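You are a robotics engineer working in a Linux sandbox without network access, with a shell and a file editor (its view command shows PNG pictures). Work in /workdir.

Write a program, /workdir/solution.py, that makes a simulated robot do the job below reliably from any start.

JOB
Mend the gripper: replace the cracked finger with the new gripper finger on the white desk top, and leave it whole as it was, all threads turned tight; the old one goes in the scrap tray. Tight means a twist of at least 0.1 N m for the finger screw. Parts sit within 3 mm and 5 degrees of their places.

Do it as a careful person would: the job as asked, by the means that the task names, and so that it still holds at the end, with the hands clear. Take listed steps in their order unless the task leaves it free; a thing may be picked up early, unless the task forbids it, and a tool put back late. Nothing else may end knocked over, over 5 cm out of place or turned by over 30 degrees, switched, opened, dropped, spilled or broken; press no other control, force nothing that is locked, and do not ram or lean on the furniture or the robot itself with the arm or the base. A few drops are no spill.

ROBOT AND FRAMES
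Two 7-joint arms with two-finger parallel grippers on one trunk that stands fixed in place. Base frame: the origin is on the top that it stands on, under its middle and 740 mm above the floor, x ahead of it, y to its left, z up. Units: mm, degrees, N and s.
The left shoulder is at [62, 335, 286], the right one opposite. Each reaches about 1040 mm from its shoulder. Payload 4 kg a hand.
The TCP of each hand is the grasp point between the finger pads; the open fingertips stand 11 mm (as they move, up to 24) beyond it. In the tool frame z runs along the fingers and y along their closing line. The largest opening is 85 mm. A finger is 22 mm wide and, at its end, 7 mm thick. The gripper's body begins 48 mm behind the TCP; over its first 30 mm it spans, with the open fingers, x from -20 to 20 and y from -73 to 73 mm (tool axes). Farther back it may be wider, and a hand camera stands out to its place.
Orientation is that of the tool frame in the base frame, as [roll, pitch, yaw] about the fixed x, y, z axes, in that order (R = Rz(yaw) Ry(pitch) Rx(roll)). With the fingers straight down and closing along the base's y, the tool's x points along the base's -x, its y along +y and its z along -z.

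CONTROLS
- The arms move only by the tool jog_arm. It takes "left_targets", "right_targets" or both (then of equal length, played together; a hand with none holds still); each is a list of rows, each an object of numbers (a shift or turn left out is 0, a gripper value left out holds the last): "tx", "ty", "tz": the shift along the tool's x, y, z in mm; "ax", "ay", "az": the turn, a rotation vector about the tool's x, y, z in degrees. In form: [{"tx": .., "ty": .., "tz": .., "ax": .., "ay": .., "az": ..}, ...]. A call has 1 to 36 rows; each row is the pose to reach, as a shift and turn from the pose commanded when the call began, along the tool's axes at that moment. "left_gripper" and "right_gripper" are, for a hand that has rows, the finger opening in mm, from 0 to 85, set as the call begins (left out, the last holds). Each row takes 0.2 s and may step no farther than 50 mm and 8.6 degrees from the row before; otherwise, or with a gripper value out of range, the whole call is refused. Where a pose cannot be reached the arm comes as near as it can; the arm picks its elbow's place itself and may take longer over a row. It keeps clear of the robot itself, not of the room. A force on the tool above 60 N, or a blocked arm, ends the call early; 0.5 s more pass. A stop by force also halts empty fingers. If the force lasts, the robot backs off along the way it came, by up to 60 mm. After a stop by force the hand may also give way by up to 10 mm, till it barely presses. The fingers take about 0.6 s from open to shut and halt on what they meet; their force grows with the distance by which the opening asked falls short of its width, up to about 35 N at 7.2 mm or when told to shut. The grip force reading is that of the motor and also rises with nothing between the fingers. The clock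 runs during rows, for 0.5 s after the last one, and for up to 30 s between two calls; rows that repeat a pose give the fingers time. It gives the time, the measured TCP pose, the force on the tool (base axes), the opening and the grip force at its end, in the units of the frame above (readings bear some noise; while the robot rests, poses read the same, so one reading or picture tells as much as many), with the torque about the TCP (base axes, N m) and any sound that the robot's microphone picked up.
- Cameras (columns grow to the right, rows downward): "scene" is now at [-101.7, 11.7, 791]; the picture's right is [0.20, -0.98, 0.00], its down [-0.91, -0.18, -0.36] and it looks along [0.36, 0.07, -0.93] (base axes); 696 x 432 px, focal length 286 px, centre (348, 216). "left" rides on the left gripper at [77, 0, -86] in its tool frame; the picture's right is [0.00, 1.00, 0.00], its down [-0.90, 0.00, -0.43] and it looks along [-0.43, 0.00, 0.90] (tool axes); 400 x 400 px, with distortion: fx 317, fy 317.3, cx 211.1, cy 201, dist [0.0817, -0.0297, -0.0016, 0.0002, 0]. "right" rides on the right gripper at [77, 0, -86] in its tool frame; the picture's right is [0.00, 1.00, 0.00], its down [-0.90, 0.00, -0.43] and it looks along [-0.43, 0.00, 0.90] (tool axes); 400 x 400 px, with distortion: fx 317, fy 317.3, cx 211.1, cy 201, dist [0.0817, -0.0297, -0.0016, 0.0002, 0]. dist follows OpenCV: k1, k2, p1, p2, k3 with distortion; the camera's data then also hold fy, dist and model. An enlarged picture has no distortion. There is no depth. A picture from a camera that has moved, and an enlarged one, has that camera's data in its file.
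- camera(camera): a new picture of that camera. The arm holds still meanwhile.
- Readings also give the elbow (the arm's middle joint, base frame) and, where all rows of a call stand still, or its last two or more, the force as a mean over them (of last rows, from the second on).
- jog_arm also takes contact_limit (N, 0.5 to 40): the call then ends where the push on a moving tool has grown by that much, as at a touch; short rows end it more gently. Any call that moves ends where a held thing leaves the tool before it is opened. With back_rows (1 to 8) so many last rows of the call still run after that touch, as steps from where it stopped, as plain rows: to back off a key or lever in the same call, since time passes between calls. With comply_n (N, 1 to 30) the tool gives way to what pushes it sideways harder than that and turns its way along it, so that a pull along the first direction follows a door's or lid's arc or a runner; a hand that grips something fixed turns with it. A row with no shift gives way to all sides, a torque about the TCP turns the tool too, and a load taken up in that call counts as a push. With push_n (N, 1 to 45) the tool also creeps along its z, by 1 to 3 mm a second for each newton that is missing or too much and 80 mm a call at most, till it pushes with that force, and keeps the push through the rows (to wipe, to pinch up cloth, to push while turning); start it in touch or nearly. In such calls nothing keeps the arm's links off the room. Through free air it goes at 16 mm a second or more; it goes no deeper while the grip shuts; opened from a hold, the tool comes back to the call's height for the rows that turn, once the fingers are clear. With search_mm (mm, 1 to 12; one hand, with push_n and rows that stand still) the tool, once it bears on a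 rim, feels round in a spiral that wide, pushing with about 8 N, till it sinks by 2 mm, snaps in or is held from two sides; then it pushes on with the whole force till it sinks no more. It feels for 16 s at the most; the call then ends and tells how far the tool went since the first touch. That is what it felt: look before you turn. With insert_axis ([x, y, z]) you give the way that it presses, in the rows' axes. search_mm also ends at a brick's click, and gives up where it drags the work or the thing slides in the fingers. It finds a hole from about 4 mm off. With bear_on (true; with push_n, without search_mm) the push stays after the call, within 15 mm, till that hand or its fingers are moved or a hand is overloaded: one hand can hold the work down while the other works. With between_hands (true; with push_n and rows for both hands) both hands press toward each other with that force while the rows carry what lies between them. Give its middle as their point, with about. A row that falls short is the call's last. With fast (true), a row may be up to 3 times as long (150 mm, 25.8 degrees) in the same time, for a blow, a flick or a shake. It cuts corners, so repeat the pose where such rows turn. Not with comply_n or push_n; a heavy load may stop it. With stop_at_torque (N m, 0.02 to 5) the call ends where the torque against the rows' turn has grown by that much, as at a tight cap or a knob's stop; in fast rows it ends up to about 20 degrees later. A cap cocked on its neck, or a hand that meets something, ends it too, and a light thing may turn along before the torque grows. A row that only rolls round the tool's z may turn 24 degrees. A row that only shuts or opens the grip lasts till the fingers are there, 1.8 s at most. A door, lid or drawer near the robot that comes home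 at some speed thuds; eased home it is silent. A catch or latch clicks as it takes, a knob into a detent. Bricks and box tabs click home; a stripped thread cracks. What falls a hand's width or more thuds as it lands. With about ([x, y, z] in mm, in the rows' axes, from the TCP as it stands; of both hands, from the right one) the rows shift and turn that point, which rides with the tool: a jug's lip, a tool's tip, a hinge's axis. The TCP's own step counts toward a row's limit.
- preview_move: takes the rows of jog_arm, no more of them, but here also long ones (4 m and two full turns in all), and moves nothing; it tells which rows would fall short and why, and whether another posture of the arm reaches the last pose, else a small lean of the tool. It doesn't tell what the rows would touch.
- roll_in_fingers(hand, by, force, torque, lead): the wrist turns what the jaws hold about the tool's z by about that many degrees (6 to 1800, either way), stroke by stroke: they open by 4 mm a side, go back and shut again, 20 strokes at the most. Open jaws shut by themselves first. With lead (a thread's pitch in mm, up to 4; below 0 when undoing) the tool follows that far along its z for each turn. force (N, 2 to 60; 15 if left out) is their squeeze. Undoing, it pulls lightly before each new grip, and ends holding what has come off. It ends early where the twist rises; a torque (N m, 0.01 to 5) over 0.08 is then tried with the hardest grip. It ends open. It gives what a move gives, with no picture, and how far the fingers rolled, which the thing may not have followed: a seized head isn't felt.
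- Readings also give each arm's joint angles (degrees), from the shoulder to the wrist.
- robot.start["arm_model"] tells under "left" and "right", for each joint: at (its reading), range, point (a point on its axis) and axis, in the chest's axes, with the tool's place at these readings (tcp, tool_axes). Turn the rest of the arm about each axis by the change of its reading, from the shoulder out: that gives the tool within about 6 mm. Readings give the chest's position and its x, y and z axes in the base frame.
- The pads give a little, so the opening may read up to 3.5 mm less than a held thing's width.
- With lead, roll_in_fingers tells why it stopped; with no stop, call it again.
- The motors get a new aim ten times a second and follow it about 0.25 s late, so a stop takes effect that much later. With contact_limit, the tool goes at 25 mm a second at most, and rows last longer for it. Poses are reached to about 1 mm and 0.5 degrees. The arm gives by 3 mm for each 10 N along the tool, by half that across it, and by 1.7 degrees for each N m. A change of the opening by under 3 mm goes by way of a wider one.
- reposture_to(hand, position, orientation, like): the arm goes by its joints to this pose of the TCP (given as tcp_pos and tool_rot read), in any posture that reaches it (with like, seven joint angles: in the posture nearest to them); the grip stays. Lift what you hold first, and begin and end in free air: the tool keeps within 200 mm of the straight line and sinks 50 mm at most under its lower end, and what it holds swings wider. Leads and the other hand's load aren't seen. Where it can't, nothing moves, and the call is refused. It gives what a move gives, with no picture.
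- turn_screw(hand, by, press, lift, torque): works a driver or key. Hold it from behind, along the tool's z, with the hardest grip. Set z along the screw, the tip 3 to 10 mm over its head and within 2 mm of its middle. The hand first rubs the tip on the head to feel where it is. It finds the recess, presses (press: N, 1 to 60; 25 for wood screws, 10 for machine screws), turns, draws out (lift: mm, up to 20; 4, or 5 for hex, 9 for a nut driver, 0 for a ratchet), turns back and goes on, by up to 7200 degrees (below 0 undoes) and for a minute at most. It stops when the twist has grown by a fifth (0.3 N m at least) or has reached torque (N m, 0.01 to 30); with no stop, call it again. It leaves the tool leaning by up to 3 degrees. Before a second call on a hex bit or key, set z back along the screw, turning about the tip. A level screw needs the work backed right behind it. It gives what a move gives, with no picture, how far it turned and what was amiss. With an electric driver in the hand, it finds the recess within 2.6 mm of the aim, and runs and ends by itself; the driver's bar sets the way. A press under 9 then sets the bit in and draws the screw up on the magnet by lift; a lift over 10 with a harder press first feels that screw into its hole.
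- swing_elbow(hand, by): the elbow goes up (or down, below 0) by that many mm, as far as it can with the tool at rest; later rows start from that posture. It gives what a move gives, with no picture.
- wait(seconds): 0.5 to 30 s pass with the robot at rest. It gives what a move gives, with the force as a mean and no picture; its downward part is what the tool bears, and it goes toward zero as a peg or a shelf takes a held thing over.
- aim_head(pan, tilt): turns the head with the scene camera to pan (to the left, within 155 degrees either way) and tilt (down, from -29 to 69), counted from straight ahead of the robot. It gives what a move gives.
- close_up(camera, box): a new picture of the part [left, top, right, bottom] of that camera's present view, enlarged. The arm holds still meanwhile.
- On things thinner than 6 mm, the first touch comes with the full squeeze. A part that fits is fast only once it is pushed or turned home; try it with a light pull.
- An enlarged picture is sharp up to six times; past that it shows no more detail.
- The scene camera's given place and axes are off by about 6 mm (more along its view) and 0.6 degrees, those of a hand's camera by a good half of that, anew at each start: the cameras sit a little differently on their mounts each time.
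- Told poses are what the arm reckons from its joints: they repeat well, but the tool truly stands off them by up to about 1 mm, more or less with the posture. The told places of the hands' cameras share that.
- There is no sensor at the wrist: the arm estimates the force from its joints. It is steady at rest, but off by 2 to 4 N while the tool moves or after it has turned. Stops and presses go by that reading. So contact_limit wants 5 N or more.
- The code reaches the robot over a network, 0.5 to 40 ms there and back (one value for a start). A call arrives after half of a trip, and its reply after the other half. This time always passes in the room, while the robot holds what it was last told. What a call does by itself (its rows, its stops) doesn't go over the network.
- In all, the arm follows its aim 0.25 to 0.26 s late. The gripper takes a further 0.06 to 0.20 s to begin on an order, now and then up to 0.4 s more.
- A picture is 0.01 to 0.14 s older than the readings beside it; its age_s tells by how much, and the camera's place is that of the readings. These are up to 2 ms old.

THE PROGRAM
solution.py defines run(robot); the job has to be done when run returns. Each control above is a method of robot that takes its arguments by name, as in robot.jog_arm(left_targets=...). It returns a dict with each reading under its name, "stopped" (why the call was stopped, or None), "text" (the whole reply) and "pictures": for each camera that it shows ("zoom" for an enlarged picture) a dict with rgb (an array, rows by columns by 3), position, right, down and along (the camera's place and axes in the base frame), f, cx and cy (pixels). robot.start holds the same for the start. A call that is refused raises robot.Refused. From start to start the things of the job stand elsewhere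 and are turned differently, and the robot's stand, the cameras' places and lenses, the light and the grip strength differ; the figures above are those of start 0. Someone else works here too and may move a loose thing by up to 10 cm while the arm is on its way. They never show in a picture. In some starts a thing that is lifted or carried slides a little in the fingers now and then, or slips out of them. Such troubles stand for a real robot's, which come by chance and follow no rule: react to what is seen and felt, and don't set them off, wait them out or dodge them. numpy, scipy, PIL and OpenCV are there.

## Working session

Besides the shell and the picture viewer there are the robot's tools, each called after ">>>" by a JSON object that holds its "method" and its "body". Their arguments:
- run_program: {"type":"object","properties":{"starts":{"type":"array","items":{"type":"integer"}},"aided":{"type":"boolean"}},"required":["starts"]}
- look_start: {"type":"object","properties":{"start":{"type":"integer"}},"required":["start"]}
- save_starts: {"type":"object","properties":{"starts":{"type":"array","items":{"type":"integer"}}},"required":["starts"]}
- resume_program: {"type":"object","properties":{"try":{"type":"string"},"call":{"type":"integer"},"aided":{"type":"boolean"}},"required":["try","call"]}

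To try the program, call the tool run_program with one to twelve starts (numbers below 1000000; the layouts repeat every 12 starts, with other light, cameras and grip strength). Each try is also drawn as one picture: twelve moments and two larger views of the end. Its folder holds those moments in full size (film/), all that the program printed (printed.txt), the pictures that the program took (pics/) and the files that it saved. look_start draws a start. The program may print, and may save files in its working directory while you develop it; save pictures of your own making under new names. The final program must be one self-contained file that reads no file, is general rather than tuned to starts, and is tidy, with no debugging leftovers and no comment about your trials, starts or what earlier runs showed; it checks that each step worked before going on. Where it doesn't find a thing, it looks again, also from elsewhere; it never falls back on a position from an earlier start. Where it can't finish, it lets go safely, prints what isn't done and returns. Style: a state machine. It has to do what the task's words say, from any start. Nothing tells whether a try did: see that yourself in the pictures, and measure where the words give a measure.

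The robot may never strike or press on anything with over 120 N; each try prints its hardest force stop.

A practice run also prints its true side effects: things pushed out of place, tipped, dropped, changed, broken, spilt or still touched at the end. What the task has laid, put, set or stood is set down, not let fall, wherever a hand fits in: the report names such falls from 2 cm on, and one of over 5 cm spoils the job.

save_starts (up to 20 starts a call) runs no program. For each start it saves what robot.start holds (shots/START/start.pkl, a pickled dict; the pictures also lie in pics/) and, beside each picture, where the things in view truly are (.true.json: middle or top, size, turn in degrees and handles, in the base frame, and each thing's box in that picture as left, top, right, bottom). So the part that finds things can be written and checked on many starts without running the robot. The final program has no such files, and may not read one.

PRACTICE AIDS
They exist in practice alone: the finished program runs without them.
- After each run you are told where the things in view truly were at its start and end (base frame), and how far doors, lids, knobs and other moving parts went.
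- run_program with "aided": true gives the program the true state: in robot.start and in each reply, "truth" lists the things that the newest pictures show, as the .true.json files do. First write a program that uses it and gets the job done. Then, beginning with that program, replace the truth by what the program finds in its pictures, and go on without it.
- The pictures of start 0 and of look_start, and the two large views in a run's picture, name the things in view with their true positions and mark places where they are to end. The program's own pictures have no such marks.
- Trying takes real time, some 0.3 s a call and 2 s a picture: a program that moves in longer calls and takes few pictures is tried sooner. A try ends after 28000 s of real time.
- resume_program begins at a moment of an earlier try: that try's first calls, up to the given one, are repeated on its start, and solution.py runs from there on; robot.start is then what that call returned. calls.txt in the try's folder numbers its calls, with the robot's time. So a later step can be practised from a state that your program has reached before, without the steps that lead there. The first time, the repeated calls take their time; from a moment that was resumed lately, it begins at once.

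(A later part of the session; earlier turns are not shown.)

```bash
cd /workdir; ls; ls dev runs | head -100; cat dev/lib.py
```

```text
dev
mont.py
pics
runs
shots
solution.py
start0
dev:
e1.py
e10.py
e11.py
e12.py
e13.py
e14.py
e2.py
e3.py
e4.py
e5.py
e6.py
e7.py
e8.py
e9.py
g1.py
g2.py
g3.py
k1.py
k2.py
lib.py
mk.sh

runs:
002_start1
003_start1
004_start1
005_start11
006_start11
007_start11
008_start11
009_start11
010_start11
011_start11
012_start11
013_start11
014_start11
015_start11
016_start11
017_start11
018_start11
019_start11
020_start12
020_start16
020_start2
020_start3
020_start7
020_start9
021_start14
021_start16
021_start2
021_start3
022_start11
023_start11
import numpy as np, cv2, json
from scipy.spatial.transform import Rotation as Rot
np.set_printoptions(precision=2,suppress=True,linewidth=170)
def rpy2R(r): return Rot.from_euler('xyz',r,degrees=True).as_matrix()
def R2rpy(R): return Rot.from_matrix(R).as_euler('xyz',degrees=True)
def rv(v): return Rot.from_rotvec(np.asarray(v,float),degrees=True).as_matrix()
def Rz(a): return rv([0,0,a])
def down(camaz,tilt=0.0):
    """tool down; camera (tool +x) toward azimuth camaz; tilt about tool y"""
    return Rz(camaz)@np.diag([1.,-1,-1])@rv([0,tilt,0])
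class B:
    def __init__(s,robot):
        s.r=robot; s.last=dict(robot.start); s.n=0
    def call(s,name,quiet=False,**k):
        o=getattr(s.r,name)(**k); s.n+=1
        s.last.update(o); s.o=o
        if not quiet: s.show(name,k.get('hand') or ('left' if 'left_targets' in k else 'right' if 'right_targets' in k else None))
        return o
    def show(s,name,h):
        o=s.o
        if h is None or h+'_tcp_pos' not in o: print(s.n,name); return
        extra=[l for l in o['text'].split('\n') if not any(l.startswith(p) for p in('left_','right_','time_s','chest','head pan','truth','left joints','right joints','stopped in'))]
        print(s.n,name,'t',o['time_s'],h[0],o[h+'_tcp_pos'],o[h+'_tool_rot'],'F',o[h+'_wrist_force'],'T',o[h+'_wrist_torque'],'op',o[h+'_opening'],o[h+'_grasp_force'],'q',[round(x) for x in o[h+'_joint angles']],'STOP' if o['stopped'] else '',(o['stopped'] or '')[:110],extra or '')
    def pose(s,h): return np.array(s.last[h+'_tcp_pos'],float),rpy2R(s.last[h+'_tool_rot'])
    def rows(s,h,p,R,step=45,astep=8):
        p0,R0=s.pose(h)
        d=R0.T@(np.asarray(p,float)-p0); w=Rot.from_matrix(R0.T@R).as_rotvec(degrees=True)
        n=max(1,int(np.ceil(max(np.linalg.norm(d)/step,np.linalg.norm(w)/astep))))
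        return [dict(zip(('tx','ty','tz','ax','ay','az'),map(float,np.r_[d,w]*k/n))) for k in range(1,n+1)]
    def move(s,h,p,R=None,grip=None,step=45,astep=8,quiet=False,**k):
        if R is None: R=s.pose(h)[1]
        if grip is not None: k[h+'_gripper']=grip
        while True:
            rows=s.rows(h,p,R,step,astep)
            o=s.call('jog_arm',quiet=quiet,**{h+'_targets':rows[:36]},**k)
            if len(rows)<=36 or o['stopped']: return o
    def go(s,h,p,R=None,grip=None,**k):
        if R is None: R=s.pose(h)[1]
        s.move(h,p,R,grip,quiet=True,**k); return s.move(h,p,R)
    def rel(s,h,rows,grip=None,**k):
        if grip is not None: k[h+'_gripper']=grip
        return s.call('jog_arm',**{h+'_targets':rows},**k)
    def grip(s,h,g): return s.rel(h,[{'tz':0}],g)
    def zoom(s,cam,box):
        o=s.call('close_up',camera=cam,box=[int(round(x)) for x in box]); return o['pictures']['zoom']
    def pic(s,cam):
        o=s.call('camera',camera=cam); return o['pictures'][cam]
    def handcam(s,h):
        p,R=s.pose(h)
        return dict(position=p+R@[77,0,-86],right=R@[0,1,0],down=R@[-.9026,0,-.4305],along=R@[-.4305,0,.9026],f=317.,cx=211.1,cy=201.)
    def zoom_at(s,cam,P,half):
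        c=s.last['pictures_scene'] if cam=='scene' else s.handcam(cam)
        u,v=proj(c,P); d=(np.asarray(P)-c['position'])@c['along']; r=half*c['f']/d
        W,H=(696,432) if cam=='scene' else (400,400)
        return s.zoom(cam,[max(0,u-r*W/H),max(0,v-r),min(W,u+r*W/H),min(H,v+r)])
    def truth(s,pat=''):
        for t in s.o.get('truth',[]):
            if pat in t['name']: print('    ',t['name'],t.get('centre',t.get('top')),t.get('size'),'yaw',t['yaw'],'tilt',t.get('tilt'),{k:v for k,v in t.items() if k not in('name','centre','top','size','yaw','tilt','box')})
def proj(c,P):
    d=np.asarray(P,float)-c['position']; z=d@c['along']
    return np.array([c['cx']+c['f']*(d@c['right'])/z,c['cy']+c['f']*(d@c['down'])/z]).T
def ray(c,u,v):
    return np.array(c['along'])+(u-c['cx'])/c['f']*np.array(c['right'])+(v-c['cy'])/c['f']*np.array(c['down'])
def hit(c,u,v,z):
    d=ray(c,u,v); p=np.array(c['position']); return p+d*(z-p[2])/d[2]
def lookat(P,campos):
    """tool pose whose camera stands at campos, looks at P, picture's right horizontal"""
    a=np.asarray(P,float)-campos; a/=np.linalg.norm(a)
    r=-np.cross(a,[0,0,1]); r/=np.linalg.norm(r); d=np.cross(a,r)
    C=np.array([[0,1,0],[-.9026,0,-.4305],[-.4305,0,.9026]]).T
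    R=np.c_[r,d,a]@C.T
    return np.asarray(campos)-R@[77,0,-86],R
class Kin:
    def __init__(s,start,h):
        m=start['arm_model'][h]; c=np.array(start['chest position'])
        s.at=np.array(m['at']); s.lim=np.array(m['range']); s.pt=np.array(m['point'])+c
        s.ax=np.array(m['axis']); s.ax/=np.linalg.norm(s.ax,axis=1)[:,None]
        s.p=np.array(m['tcp'])+c; s.R=np.array(m['tool_axes']).T
        s.K=[np.array([[0,-a[2],a[1]],[a[2],0,-a[0]],[-a[1],a[0],0]]) for a in s.ax]
    def fk(s,q):
        R=np.eye(3); t=np.zeros(3); P=[];A=[]
        for i in range(7):
            P.append(R@s.pt[i]+t); A.append(R@s.ax[i])
            a=np.radians(q[i]-s.at[i]); Ri=np.eye(3)+np.sin(a)*s.K[i]+(1-np.cos(a))*s.K[i]@s.K[i]
            t=t+R@(s.pt[i]-Ri@s.pt[i]); R=R@Ri
        return R@s.p+t,R@s.R,np.array(P),np.array(A)
    def ik(s,p,R,q,it=60,margin=3):
        q=np.array(q,float)
        for _ in range(it):
            pc,Rc,P,A=s.fk(q)
            e=np.r_[(p-pc)/300,Rot.from_matrix(R@Rc.T).as_rotvec()]
            if np.linalg.norm(e)<1e-3: return q
            J=np.r_[np.cross(A,pc-P).T/300,A.T]
            dq=np.degrees(J.T@np.linalg.solve(J@J.T+1e-3*np.eye(6),e))
            q=np.clip(q+dq*min(1,25/np.abs(dq).max()),s.lim[:,0]+margin,s.lim[:,1]-margin)
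        return None
    def sols(s,p,R,n=30,seed=0):
        g=np.random.default_rng(seed); out=[]
        for _ in range(n):
            q=s.ik(np.asarray(p,float),R,g.uniform(s.lim[:,0],s.lim[:,1])*.8)
            if q is not None: out.append(q)
        return out
class H:
    """hand with tracked commanded pose"""
    def __init__(s,b,h): s.b=b; s.h=h; s.sync()
    def sync(s): s.cp,s.cR=s.b.pose(s.h)
    def pose(s): return s.b.pose(s.h)
    def get(s,k): return np.array(s.b.last[s.h+'_'+k])
    def play(s,poses,grip=None,quiet=True,**k):
        rows=[dict(zip(('tx','ty','tz','ax','ay','az'),map(float,np.r_[s.cR.T@(p-s.cp),Rot.from_matrix(s.cR.T@R).as_rotvec(degrees=True)]))) for p,R in poses]
        if grip is not None: k[s.h+'_gripper']=grip
        o=s.b.call('jog_arm',quiet=quiet,**{s.h+'_targets':rows},**k)
        if o['stopped'] or 'push_n' in k: s.sync()
        else: s.cp,s.cR=np.array(poses[-1][0],float),poses[-1][1]
        return o
    def line(s,p,R=None,step=45,astep=8):
        R=s.cR if R is None else R; p=np.asarray(p,float)
        w=Rot.from_matrix(s.cR.T@R).as_rotvec(degrees=True)
        n=max(1,int(np.ceil(max(np.linalg.norm(p-s.cp)/step,np.linalg.norm(w)/astep))))
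        return [(s.cp+(p-s.cp)*k/n,s.cR@rv(w*k/n)) for k in range(1,n+1)]
    def to(s,p,R=None,grip=None,step=45,astep=8,quiet=True,**k):
        L=s.line(p,R,step,astep)
        while L:
            o=s.play(L[:36],grip,quiet,**k); L=L[36:]
            if o['stopped']: break
        return o
def sc(b,y,x=None):
    return [(t['centre'],t['yaw'],t['tilt']) for t in b.o.get('truth',[]) if 'finger screw' in t['name'] and abs(t['centre'][1]-y)<8 and (x is None or abs(t['centre'][0]-x)<8)]
def posture(k,p,R,seeds=None):
    """elbow-up joint angles for a pose; returns (cost,q) or None"""
    p=np.asarray(p,float); best=None
    w=p-310*R[:,2]; az=np.degrees(np.arctan2(w[1]-k.pt[0][1],w[0]-k.pt[0][0]))*k.ax[0][2]
    mid=k.lim.mean(1); half=(k.lim[:,1]-k.lim[:,0])/2
    for q in seeds or [[az,20,0,95,0,65,a] for a in(-100,0,100)]:
        q=np.array(q,float)
        for it in range(70):
            pc,Rc,P,A=k.fk(q)
            e=np.r_[(p-pc)/300,Rot.from_matrix(R@Rc.T).as_rotvec()]
            J=np.r_[np.cross(A,pc-P).T/300,A.T]
            Ji=J.T@np.linalg.inv(J@J.T+1e-3*np.eye(6))
            x=(q-mid)/half; g=-20*x**15; g[2]-=.3*q[2]
            dq=np.degrees(Ji@e)+(g-Ji@(J@g))*(it<55)
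            q=np.clip(q+dq*min(1,25/np.abs(dq).max()),k.lim[:,0]+2,k.lim[:,1]-2)
        if np.linalg.norm(e)<3e-3:
            c=(((q-mid)/half)**8).sum()+(q[2]/90)**2
            if best is None or c<best[0]: best=(c,q)
    return best
def repo(h,k,p,R,quiet=False):
    c,q=posture(k,p,R)
    h.b.call('reposture_to',quiet=quiet,hand=h.h,position=list(map(float,p)),orientation=list(map(float,R2rpy(R))),like=list(map(float,q))); h.sync()
def tr(b,name,start=None):
    return [t for t in (start or b.o)['truth'] if t['name']==name and 'centre' in t]
```

View /workdir/start0/pics/000_scene.png

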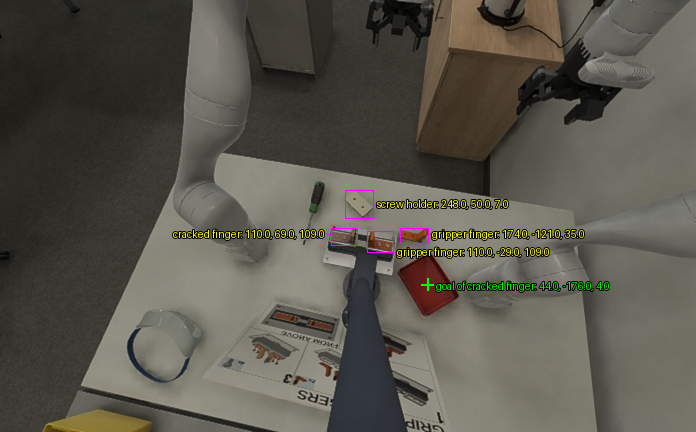

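```bash
cd /workdir; cat mont.py dev/mk.sh; cat dev/e13.py; echo ------; cat dev/e14.py; echo -----; cat dev/g3.py; ls shots/0 shots/0/pics; cat shots/0/pics/*scene.true.json | head -80; python3 mont.py /tmp/all.png 3 1 $(for i in 0 1 2 3 4 5 6 7 8 9 10 11; do ls shots/$i/pics/*scene.png; done)
```

```text
import sys
from PIL import Image, ImageDraw
def mont(files,out,cols=2,scale=1.0):
    ims=[Image.open(f).convert('RGB') for f in files]
    if scale!=1: ims=[i.resize((int(i.width*scale),int(i.height*scale)),Image.LANCZOS) for i in ims]
    w=max(i.width for i in ims);h=max(i.height for i in ims)
    rows=(len(ims)+cols-1)//cols
    W=Image.new('RGB',(w*cols,h*rows))
    for k,i in enumerate(ims):
        d=ImageDraw.Draw(i); d.text((2,2),'/'.join(files[k].split('/')[-3:]).replace('/pics/',' ').replace('.png',''),fill=(0,255,255))
        W.paste(i,((k%cols)*w,(k//cols)*h))
    W.save(out)
if __name__=='__main__':
    mont(sys.argv[4:],sys.argv[1],int(sys.argv[2]),float(sys.argv[3]))
#!/bin/bash
cat /workdir/dev/lib.py $1 > /workdir/solution.py
def run(robot):
    b=B(robot); L=H(b,'left'); R=H(b,'right'); kl=Kin(robot.start,'left'); kr=Kin(robot.start,'right')
    C=np.array(tr(b,'cracked finger',robot.start)[0]['centre'])
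    repo(R,kr,[330,-680,420],down(90))
    b.pic('scene'); b.truth('driver'); b.truth('holder')
    repo(L,kl,[C[0],C[1]-20,330],down(-90)); h=L
    for y,off,A in ((C[1]-20,0,32),(C[1]+2,3,14)):
        S=np.array([C[0],y,105.5])
        P=lambda a,dz=0:(S+[0,0,dz]+down(-90+a)@[off,0,0],down(-90+a))
        h.to(*P(-A,12),grip=15.5)
        h.to(*P(-A,-5),step=1,contact_limit=5,quiet=False); S[2]=h.pose()[0][2]-1
        for i in range(3):
            h.play([P(a) for a in (-A,-A/3,A/3,A)],grip=0)
            print(h.pose()[0]-P(A)[0],h.get('wrist_force'),h.get('opening'),h.get('grasp_force'),h.get('joint angles'),sc(b,y))
            h.play([P(a) for a in (A,A/3,-A/3,-A)],grip=14.5)
        h.to(*P(0,15))
    b.pic('left')
------
def run(robot):
    b=B(robot); L=H(b,'left'); R=H(b,'right'); kl=Kin(robot.start,'left'); kr=Kin(robot.start,'right')
    repo(L,kl,[300,330,330],down(90)); L.play([(L.cp,L.cR)],grip=11)
    p,Rr=lookat([0,0,200],np.array([400,-330,330.])); repo(R,kr,p,Rr); b.pic('right')
    p,Rr=lookat([330,200,230],np.array([400,-250,330.])); repo(R,kr,p,Rr)
    repo(L,kl,[330,200,330],down(0)); L.to([330,200,120]); b.pic('right');b.zoom_at('right',[330,200,240],160)
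    L.to([330,200,120],down(-80)); b.zoom_at('right',[330,200,240],160)
    L.to([300,330,330],down(0))
    for P in ([60,40,30],[100,330,30],[900,330,30],[60,-200,40],[60,-60,300]):
        rows=b.rows('left',P,down(0),step=5000,astep=360)
        o=robot.preview_move(left_targets=rows); print(P,o['text'],[k for k in o])
    b.pic('scene'); b.truth('holder');b.truth('driver')
-----
import sys; sys.path.insert(0,'/workdir/dev')
from lib import *
def cam(f):
    c=json.load(open(f+'.json')); c={k:np.array(v) if isinstance(v,list) else v for k,v in c.items()}; c['rgb']=cv2.imread(f+'.png'); return c
def ortho(c,centre,yaw,z,w,h,s):
    g=np.mgrid[:h*s,:w*s]; a=(g[1]/s-w/2); b_=-(g[0]/s-h/2)
    R=Rz(yaw); P=np.stack([centre[0]+R[0,0]*a+R[0,1]*b_,centre[1]+R[1,0]*a+R[1,1]*b_,a*0+z],-1).reshape(-1,3)
    uv=proj(c,P).reshape(h*s,w*s,2).astype(np.float32)
    im=cv2.remap(c['rgb'],uv[...,0],uv[...,1],cv2.INTER_CUBIC)
    for x in range(-w//2//10*10,w//2,10):
        X=int((x+w/2)*s); cv2.line(im,(X,0),(X,8),(0,0,255)); cv2.putText(im,str(x),(X-10,20),0,.35,(0,0,255))
    for y in range(-h//2//10*10,h//2,10):
        Y=int((h/2-y)*s); cv2.line(im,(0,Y),(8,Y),(0,0,255))
    return im
if __name__=='__main__':
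    d='/workdir/runs/003_start1/pics/'
    a=ortho(cam(d+'004_zoom'),(209,-229),-33,15.5,240,60,5)
    b1=ortho(cam(d+'003_zoom'),(91,-64),-70,13,120,70,5); b2=ortho(cam(d+'003_zoom'),(44,112),-66,8,120,70,5)
    cv2.imwrite('/workdir/pics/m.png',np.vstack([a,np.hstack([b1,b2])]))
shots/0:
pics
start.pkl

shots/0/pics:
000_left.json
000_left.png
000_left.true.json
000_right.json
000_right.png
000_right.true.json
000_scene.json
000_scene.png
000_scene.true.json
{"time_s": 0.0, "things": [{"name": "gripper finger", "centre": [174.0, -121.0, 35.0], "size": [64.0, 24.0, 70.0], "yaw": 86.0, "tilt": 0, "foot_top_z": [0.0, 70.0], "box": [400, 228, 428, 243]}, {"name": "gripper finger", "centre": [110.0, -29.0, 109.0], "size": [64.0, 24.0, 70.0], "yaw": -90.0, "tilt": 0, "foot_top_z": [74.0, 144.0], "box": [367, 231, 393, 252]}, {"name": "cracked finger", "centre": [110.0, 69.0, 109.0], "size": [64.0, 24.0, 70.0], "yaw": 90.0, "tilt": 0, "foot_top_z": [74.0, 144.0], "box": [331, 228, 357, 245]}, {"name": "scrap tray", "top": [44.0, -176.0, 4.0], "size": [132.0, 102.0], "yaw": 39.0}, {"name": "screw holder", "centre": [248.0, 50.0, 7.0], "size": [80.0, 44.0, 13.0], "yaw": 54.0, "tilt": 0, "foot_top_z": [0.0, 13.0], "box": [345, 190, 373, 218]}]}
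```

View /tmp/all.png

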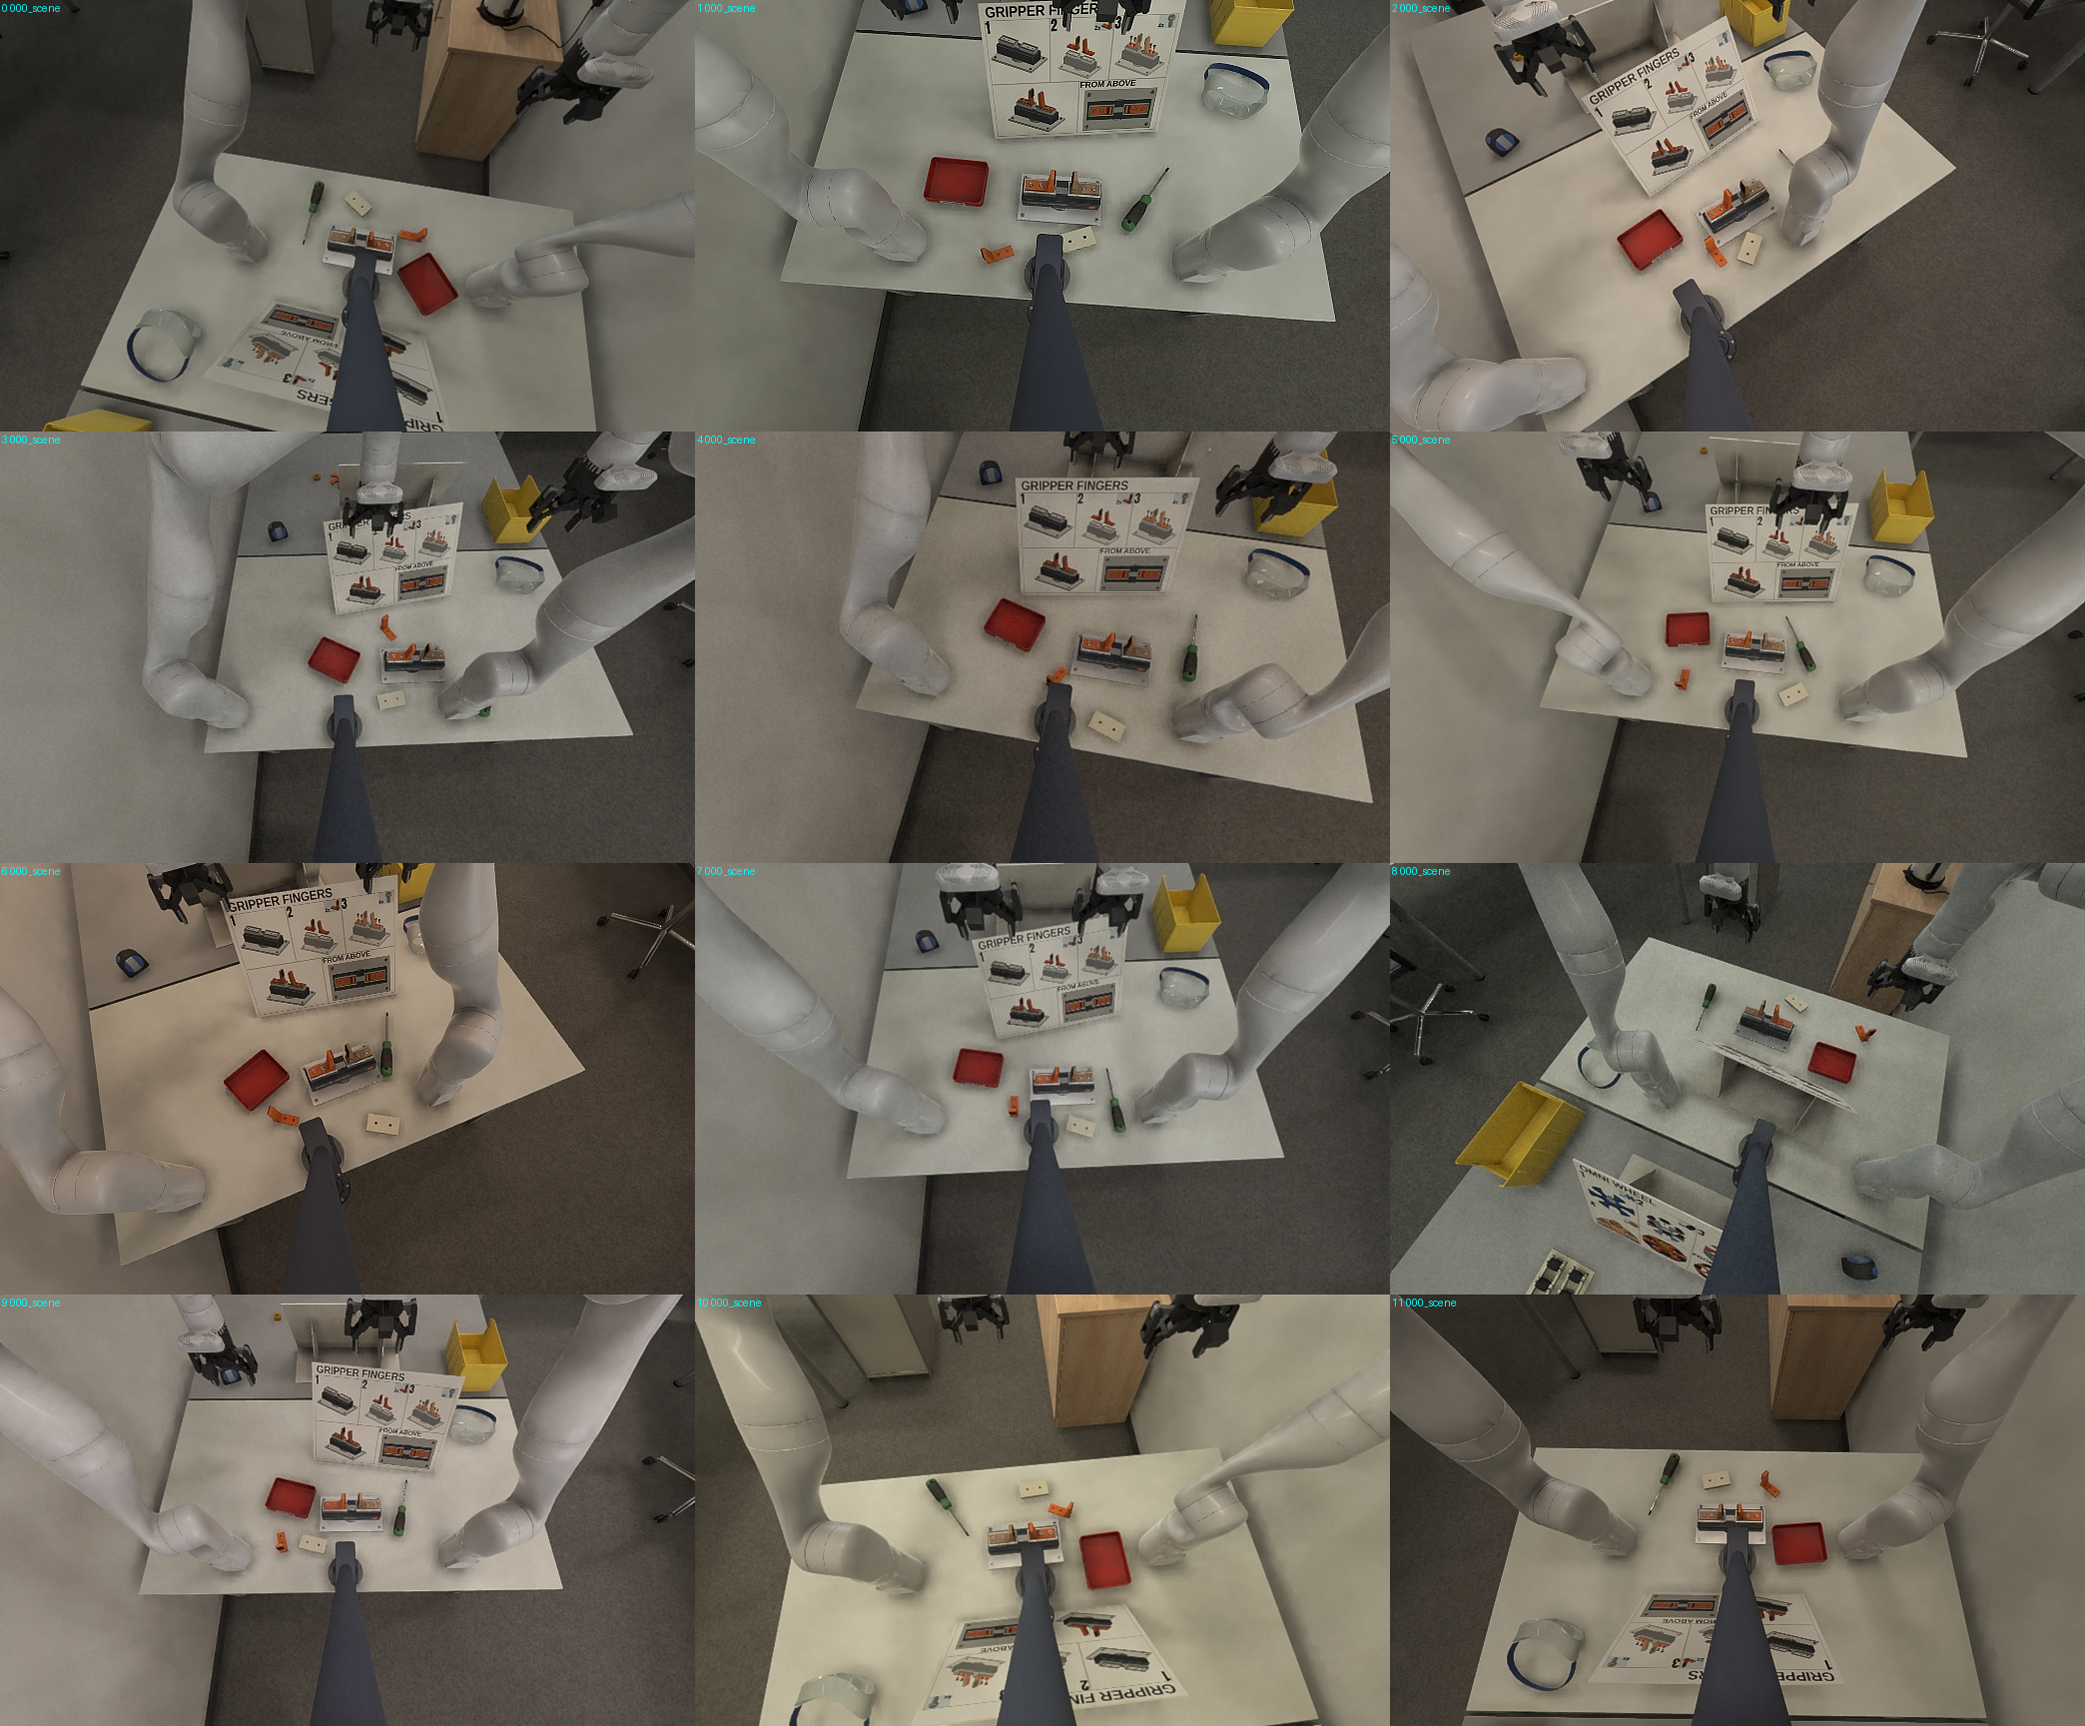

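```bash
cd /workdir; grep -h reposture runs/02[0-3]*/printed.txt | cut -c1-200 | head -30; cat runs/022_start11/calls.txt | cut -c1-200 | head; python3 - <<'E'
import pickle
s=pickle.load(open('shots/3/start.pkl','rb'))
print(s.keys()); print(s['arm_model']['left']); print({k:v for k,v in s['pictures']['left'].items() if k!='rgb'}); print({k:v for k,v in s['pictures']['scene'].items() if k!='rgb'})
for i in range(12):
    s=pickle.load(open(f'shots/{i}/start.pkl','rb'))
    print(i,s['left_tcp_pos'],s['left_joint angles'],s['left_elbow'],'|',s['right_tcp_pos'],s['right_joint angles'],s['right_elbow'],s['head pan, tilt'])
E
```

```text
1 reposture_to t 15.3 r [330.5, -680.7, 420.0] [-179.9, 0.1, 89.8] F [-0.2, -0.4, -2.7] T [0.18, 0.19, -0.02] op 85.3 0.0 q [-53, 18, -1, 64, 0, 98, 142]   
3 reposture_to t 22.2 l [189.3, -289.3, 330.0] [-179.9, 0.0, -90.1] F [-0.5, -1.5, -0.6] T [0.29, 0.12, 0.28] op 85.3 0.0 q [78, 52, 1, 20, -1, 108, 12]   
1 reposture_to t 15.3 r [330.1, -680.0, 420.2] [-180.0, 0.0, 89.9] F [1.1, 0.5, 3.5] T [0.08, -0.02, -0.12] op 85.1 0.0 q [-52, 18, 1, 64, 0, 98, 143]   
3 reposture_to t 22.4 l [189.8, -188.9, 330.1] [-180.0, 0.1, -90.1] F [-2.1, -1.6, 3.0] T [0.46, -0.05, 0.36] op 85.1 0.0 q [76, 32, 0, 59, 0, 89, 14]   
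1 reposture_to t 15.3 r [330.1, -679.7, 419.5] [-179.8, 0.0, 90.0] F [1.9, 1.8, 4.0] T [-0.2, 0.12, 0.11] op 85.3 0.1 q [-53, 18, -2, 64, 1, 98, 142]   
3 reposture_to t 22.5 l [189.8, -288.7, 330.2] [-179.9, 0.1, -89.8] F [-4.8, 2.5, 1.6] T [-0.46, -0.74, 0.87] op 85.3 0.0 q [79, 52, 3, 20, -3, 108, 12]   
1 reposture_to t 15.3 r [330.7, -679.6, 419.5] [-180.0, 0.2, 89.7] F [-1.2, -0.2, -1.4] T [0.29, 0.36, -0.25] op 85.3 0.2 q [-51, 18, 2, 64, 0, 98, 142]   
3 reposture_to t 22.0 l [189.9, -289.0, 329.8] [179.8, 0.2, -90.0] F [1.2, 3.4, 0.3] T [-0.72, 0.18, -0.07] op 85.3 0.0 q [78, 53, 2, 19, -2, 109, 12]   
1 reposture_to t 12.3 l [300.1, 329.5, 329.9] [180.0, 0.0, 89.9] F [1.8, -1.6, 0.8] T [0.16, 0.0, 0.27] op 85.3 0.1 q [-2, -9, -2, 111, 0, 79, -89]   
3 reposture_to t 20.4 r [311.1, -256.8, 334.9] [-180.0, 50.4, -39.5] F [-4.3, 0.5, -6.7] T [0.44, -0.43, -0.18] op 85.3 0.0 q [-12, 23, -2, 94, -23, 108, -28]   
1 reposture_to t 12.3 l [300.0, 329.9, 330.1] [-179.9, -0.2, 89.8] F [1.6, -1.8, 0.7] T [0.19, -0.03, 0.29] op 85.3 0.1 q [-2, -9, -2, 110, 0, 79, -89]   
3 reposture_to t 20.4 r [311.0, -257.0, 334.3] [179.9, 50.3, -39.6] F [-3.9, 0.5, -6.9] T [0.47, -0.34, -0.18] op 85.3 0.0 q [-12, 23, -2, 94, -23, 108, -28]   
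5 reposture_to t 22.6 r [382.5, -136.4, 337.6] [179.9, 52.1, -81.0] F [-5.7, -1.7, -5.4] T [0.94, -0.74, -0.59] op 85.3 0.1 q [-7, 14, 1, 109, -50, 83, -55]   
6 reposture_to t 26.5 l [330.0, 200.2, 330.5] [-179.8, 0.1, -0.1] F [2.5, -3.7, -0.3] T [0.6, 0.31, 0.2] op 10.7 0.1 q [14, -1, -11, 103, 0, 78, -25]   
1 12.3 s reposture_to
2 13.6 s jog_arm
3 20.4 s reposture_to
4 20.4 s camera
dict_keys(['stopped', 'text', 'time_s', 'left_tcp_pos', 'left_tool_rot', 'left_wrist_force', 'left_wrist_torque', 'left_opening', 'left_grasp_force', 'left_joint angles', 'left_elbow', 'right_tcp_pos', 'right_tool_rot', 'right_wrist_force', 'right_wrist_torque', 'right_opening', 'right_grasp_force', 'right_joint angles', 'right_elbow', 'chest position', 'chest axes', 'head pan, tilt', 'pictures', 'arm_model'])
{'at': [42.3, 38.15, -9.53, 54.54, 5.88, 87.68, 129.94], 'range': [[-175.0, 175.0], [-126.0, 126.0], [-175.0, 175.0], [2.0, 145.0], [-175.0, 175.0], [-117.0, 117.0], [-175.0, 175.0]], 'point': [[60.0, 330.0, -128.3], [63.6, 334.0, 0.0], [164.0, 251.2, 165.5], [255.3, 159.7, 331.6], [384.2, -4.1, 323.9], [452.0, -85.3, 319.7], [451.9, -85.5, 152.2]], 'axis': [[0.0, 0.0, -1.0], [0.673, 0.7397, 0.0], [0.4569, -0.4157, 0.7864], [0.76, 0.6419, -0.1022], [0.6416, -0.766, -0.04], [0.7666, 0.6421, 0.0001], [0.0004, -0.0003, -1.0]], 'slides': [False, False, False, False, False, False, False], 'tcp': [452.0, -85.5, 10.2], 'tool_axes': [[-1.0, -0.0002, -0.0004], [-0.0002, 1.0, -0.0003], [0.0004, -0.0003, -1.0]]}
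{'position': array([375.1, -86.1, 382. ]), 'right': array([ 2.e-04,  1.e+00, -1.e-03]), 'down': array([9.028e-01, 2.000e-04, 4.300e-01]), 'along': array([ 0.43  , -0.001 , -0.9028]), 'f': 317.0, 'cx': 211.1, 'cy': 201.0, 'fy': 317.3, 'dist': array([ 0.0817, -0.0297, -0.0016,  0.0002,  0.    ]), 'model': 'radial', 'age_s': 0.036}
{'position': array([-97.4,  -2.5, 798.1]), 'right': array([-0.04  , -0.9992,  0.    ]), 'down': array([-0.9082,  0.0364, -0.417 ]), 'along': array([ 0.4167, -0.0167, -0.9089]), 'f': 266.0, 'cx': 348.0, 'cy': 216.0, 'age_s': 0.026}
0 [543.3, 21.6, 318.4] [26.0, 39.0, -15.5, 49.7, 9.7, 92.4, 142.2] [299.0, 218.9, 614.1] | [351.3, -295.1, 355.3] [110.7, -32.2, 64.9, 101.4, 28.8, 93.1, 132.1] [146.1, -531.9, 645.0] [11.3, 68.8]
1 [391.2, 241.4, 327.0] [-5.5, 5.9, -22.7, 97.1, 2.5, 77.4, 162.3] [100.0, 340.0, 705.0] | [372.8, -49.7, 344.8] [34.0, 15.3, -10.4, 81.9, 2.7, 82.9, 135.7] [154.0, -273.2, 692.1] [4.0, 71.7]
2 [459.6, -17.6, 360.6] [42.9, 30.8, 4.2, 55.0, -2.1, 94.3, 140.5] [221.8, 187.1, 646.9] | [377.8, -496.9, 366.1] [0.1, 6.2, 32.0, 89.8, -3.3, 84.9, -147.9] [108.9, -336.1, 703.9] [-33.5, 66.7]
3 [451.8, -85.6, 295.9] [42.3, 38.1, -9.5, 54.5, 5.9, 87.7, 129.9] [254.7, 160.0, 616.9] | [386.7, -493.4, 361.4] [1.5, 7.3, 33.0, 89.6, -4.0, 84.3, -148.3] [116.9, -335.0, 703.0] [-2.3, 65.4]
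4 [543.4, 5.6, 284.8] [26.9, 40.7, -16.0, 52.8, 10.4, 87.7, 140.4] [306.0, 211.1, 606.0] | [445.5, -311.2, 287.1] [-48.5, 40.0, -90.4, 95.0, 40.1, 86.4, 135.0] [226.9, -537.0, 612.0] [10.1, 68.8]
5 [430.6, 332.3, 332.9] [122.0, -41.5, 76.0, 94.1, 40.4, 96.1, 134.7] [214.0, 556.9, 605.0] | [367.1, -83.5, 357.4] [25.0, 12.0, -17.4, 84.3, 3.6, 84.2, 137.7] [139.8, -298.9, 697.9] [6.3, 68.8]
6 [541.5, 47.4, 289.5] [20.1, 37.4, -21.6, 59.1, 13.0, 85.6, 141.4] [300.0, 247.8, 621.1] | [478.4, -356.0, 283.2] [41.9, 26.1, 68.3, 92.9, -24.7, 77.8, -150.4] [208.0, -210.0, 661.0] [-21.6, 68.8]
7 [364.4, 92.5, 370.4] [19.4, 11.3, -23.2, 83.1, 4.5, 86.5, 137.5] [137.9, 309.0, 699.1] | [430.4, -162.4, 308.6] [-8.6, 19.4, -45.4, 88.9, 14.0, 77.5, 141.8] [193.0, -358.0, 684.1] [-2.5, 71.6]
8 [469.8, 272.1, 297.0] [-24.9, 21.4, -46.6, 89.1, 15.9, 76.3, 156.5] [192.1, 400.0, 679.1] | [427.7, -168.3, 283.4] [-10.0, 20.1, -45.9, 93.1, 14.7, 73.3, 141.3] [196.9, -361.9, 683.0] [22.5, 67.5]
9 [462.3, 285.9, 277.0] [-24.9, 20.0, -42.3, 93.6, 14.0, 71.9, 159.8] [184.1, 395.1, 683.0] | [453.4, -76.2, 377.5] [22.4, 22.5, -17.0, 66.3, 6.4, 92.0, 142.1] [208.9, -275.0, 675.0] [-0.6, 68.8]
10 [538.9, 72.0, 283.6] [12.9, 36.9, -31.0, 63.6, 18.1, 83.9, 139.4] [305.0, 280.0, 624.0] | [347.2, -301.8, 375.7] [108.4, -31.8, 62.4, 98.7, 28.0, 96.4, 133.4] [137.0, -533.0, 647.0] [-5.7, 68.8]
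11 [360.1, 108.3, 373.4] [17.3, 9.4, -23.0, 84.7, 3.7, 86.6, 139.8] [125.1, 315.9, 701.0] | [473.5, -389.2, 284.5] [34.6, 23.5, 62.2, 92.9, -21.3, 76.5, -149.3] [208.0, -238.9, 669.1] [0.8, 71.7]
```

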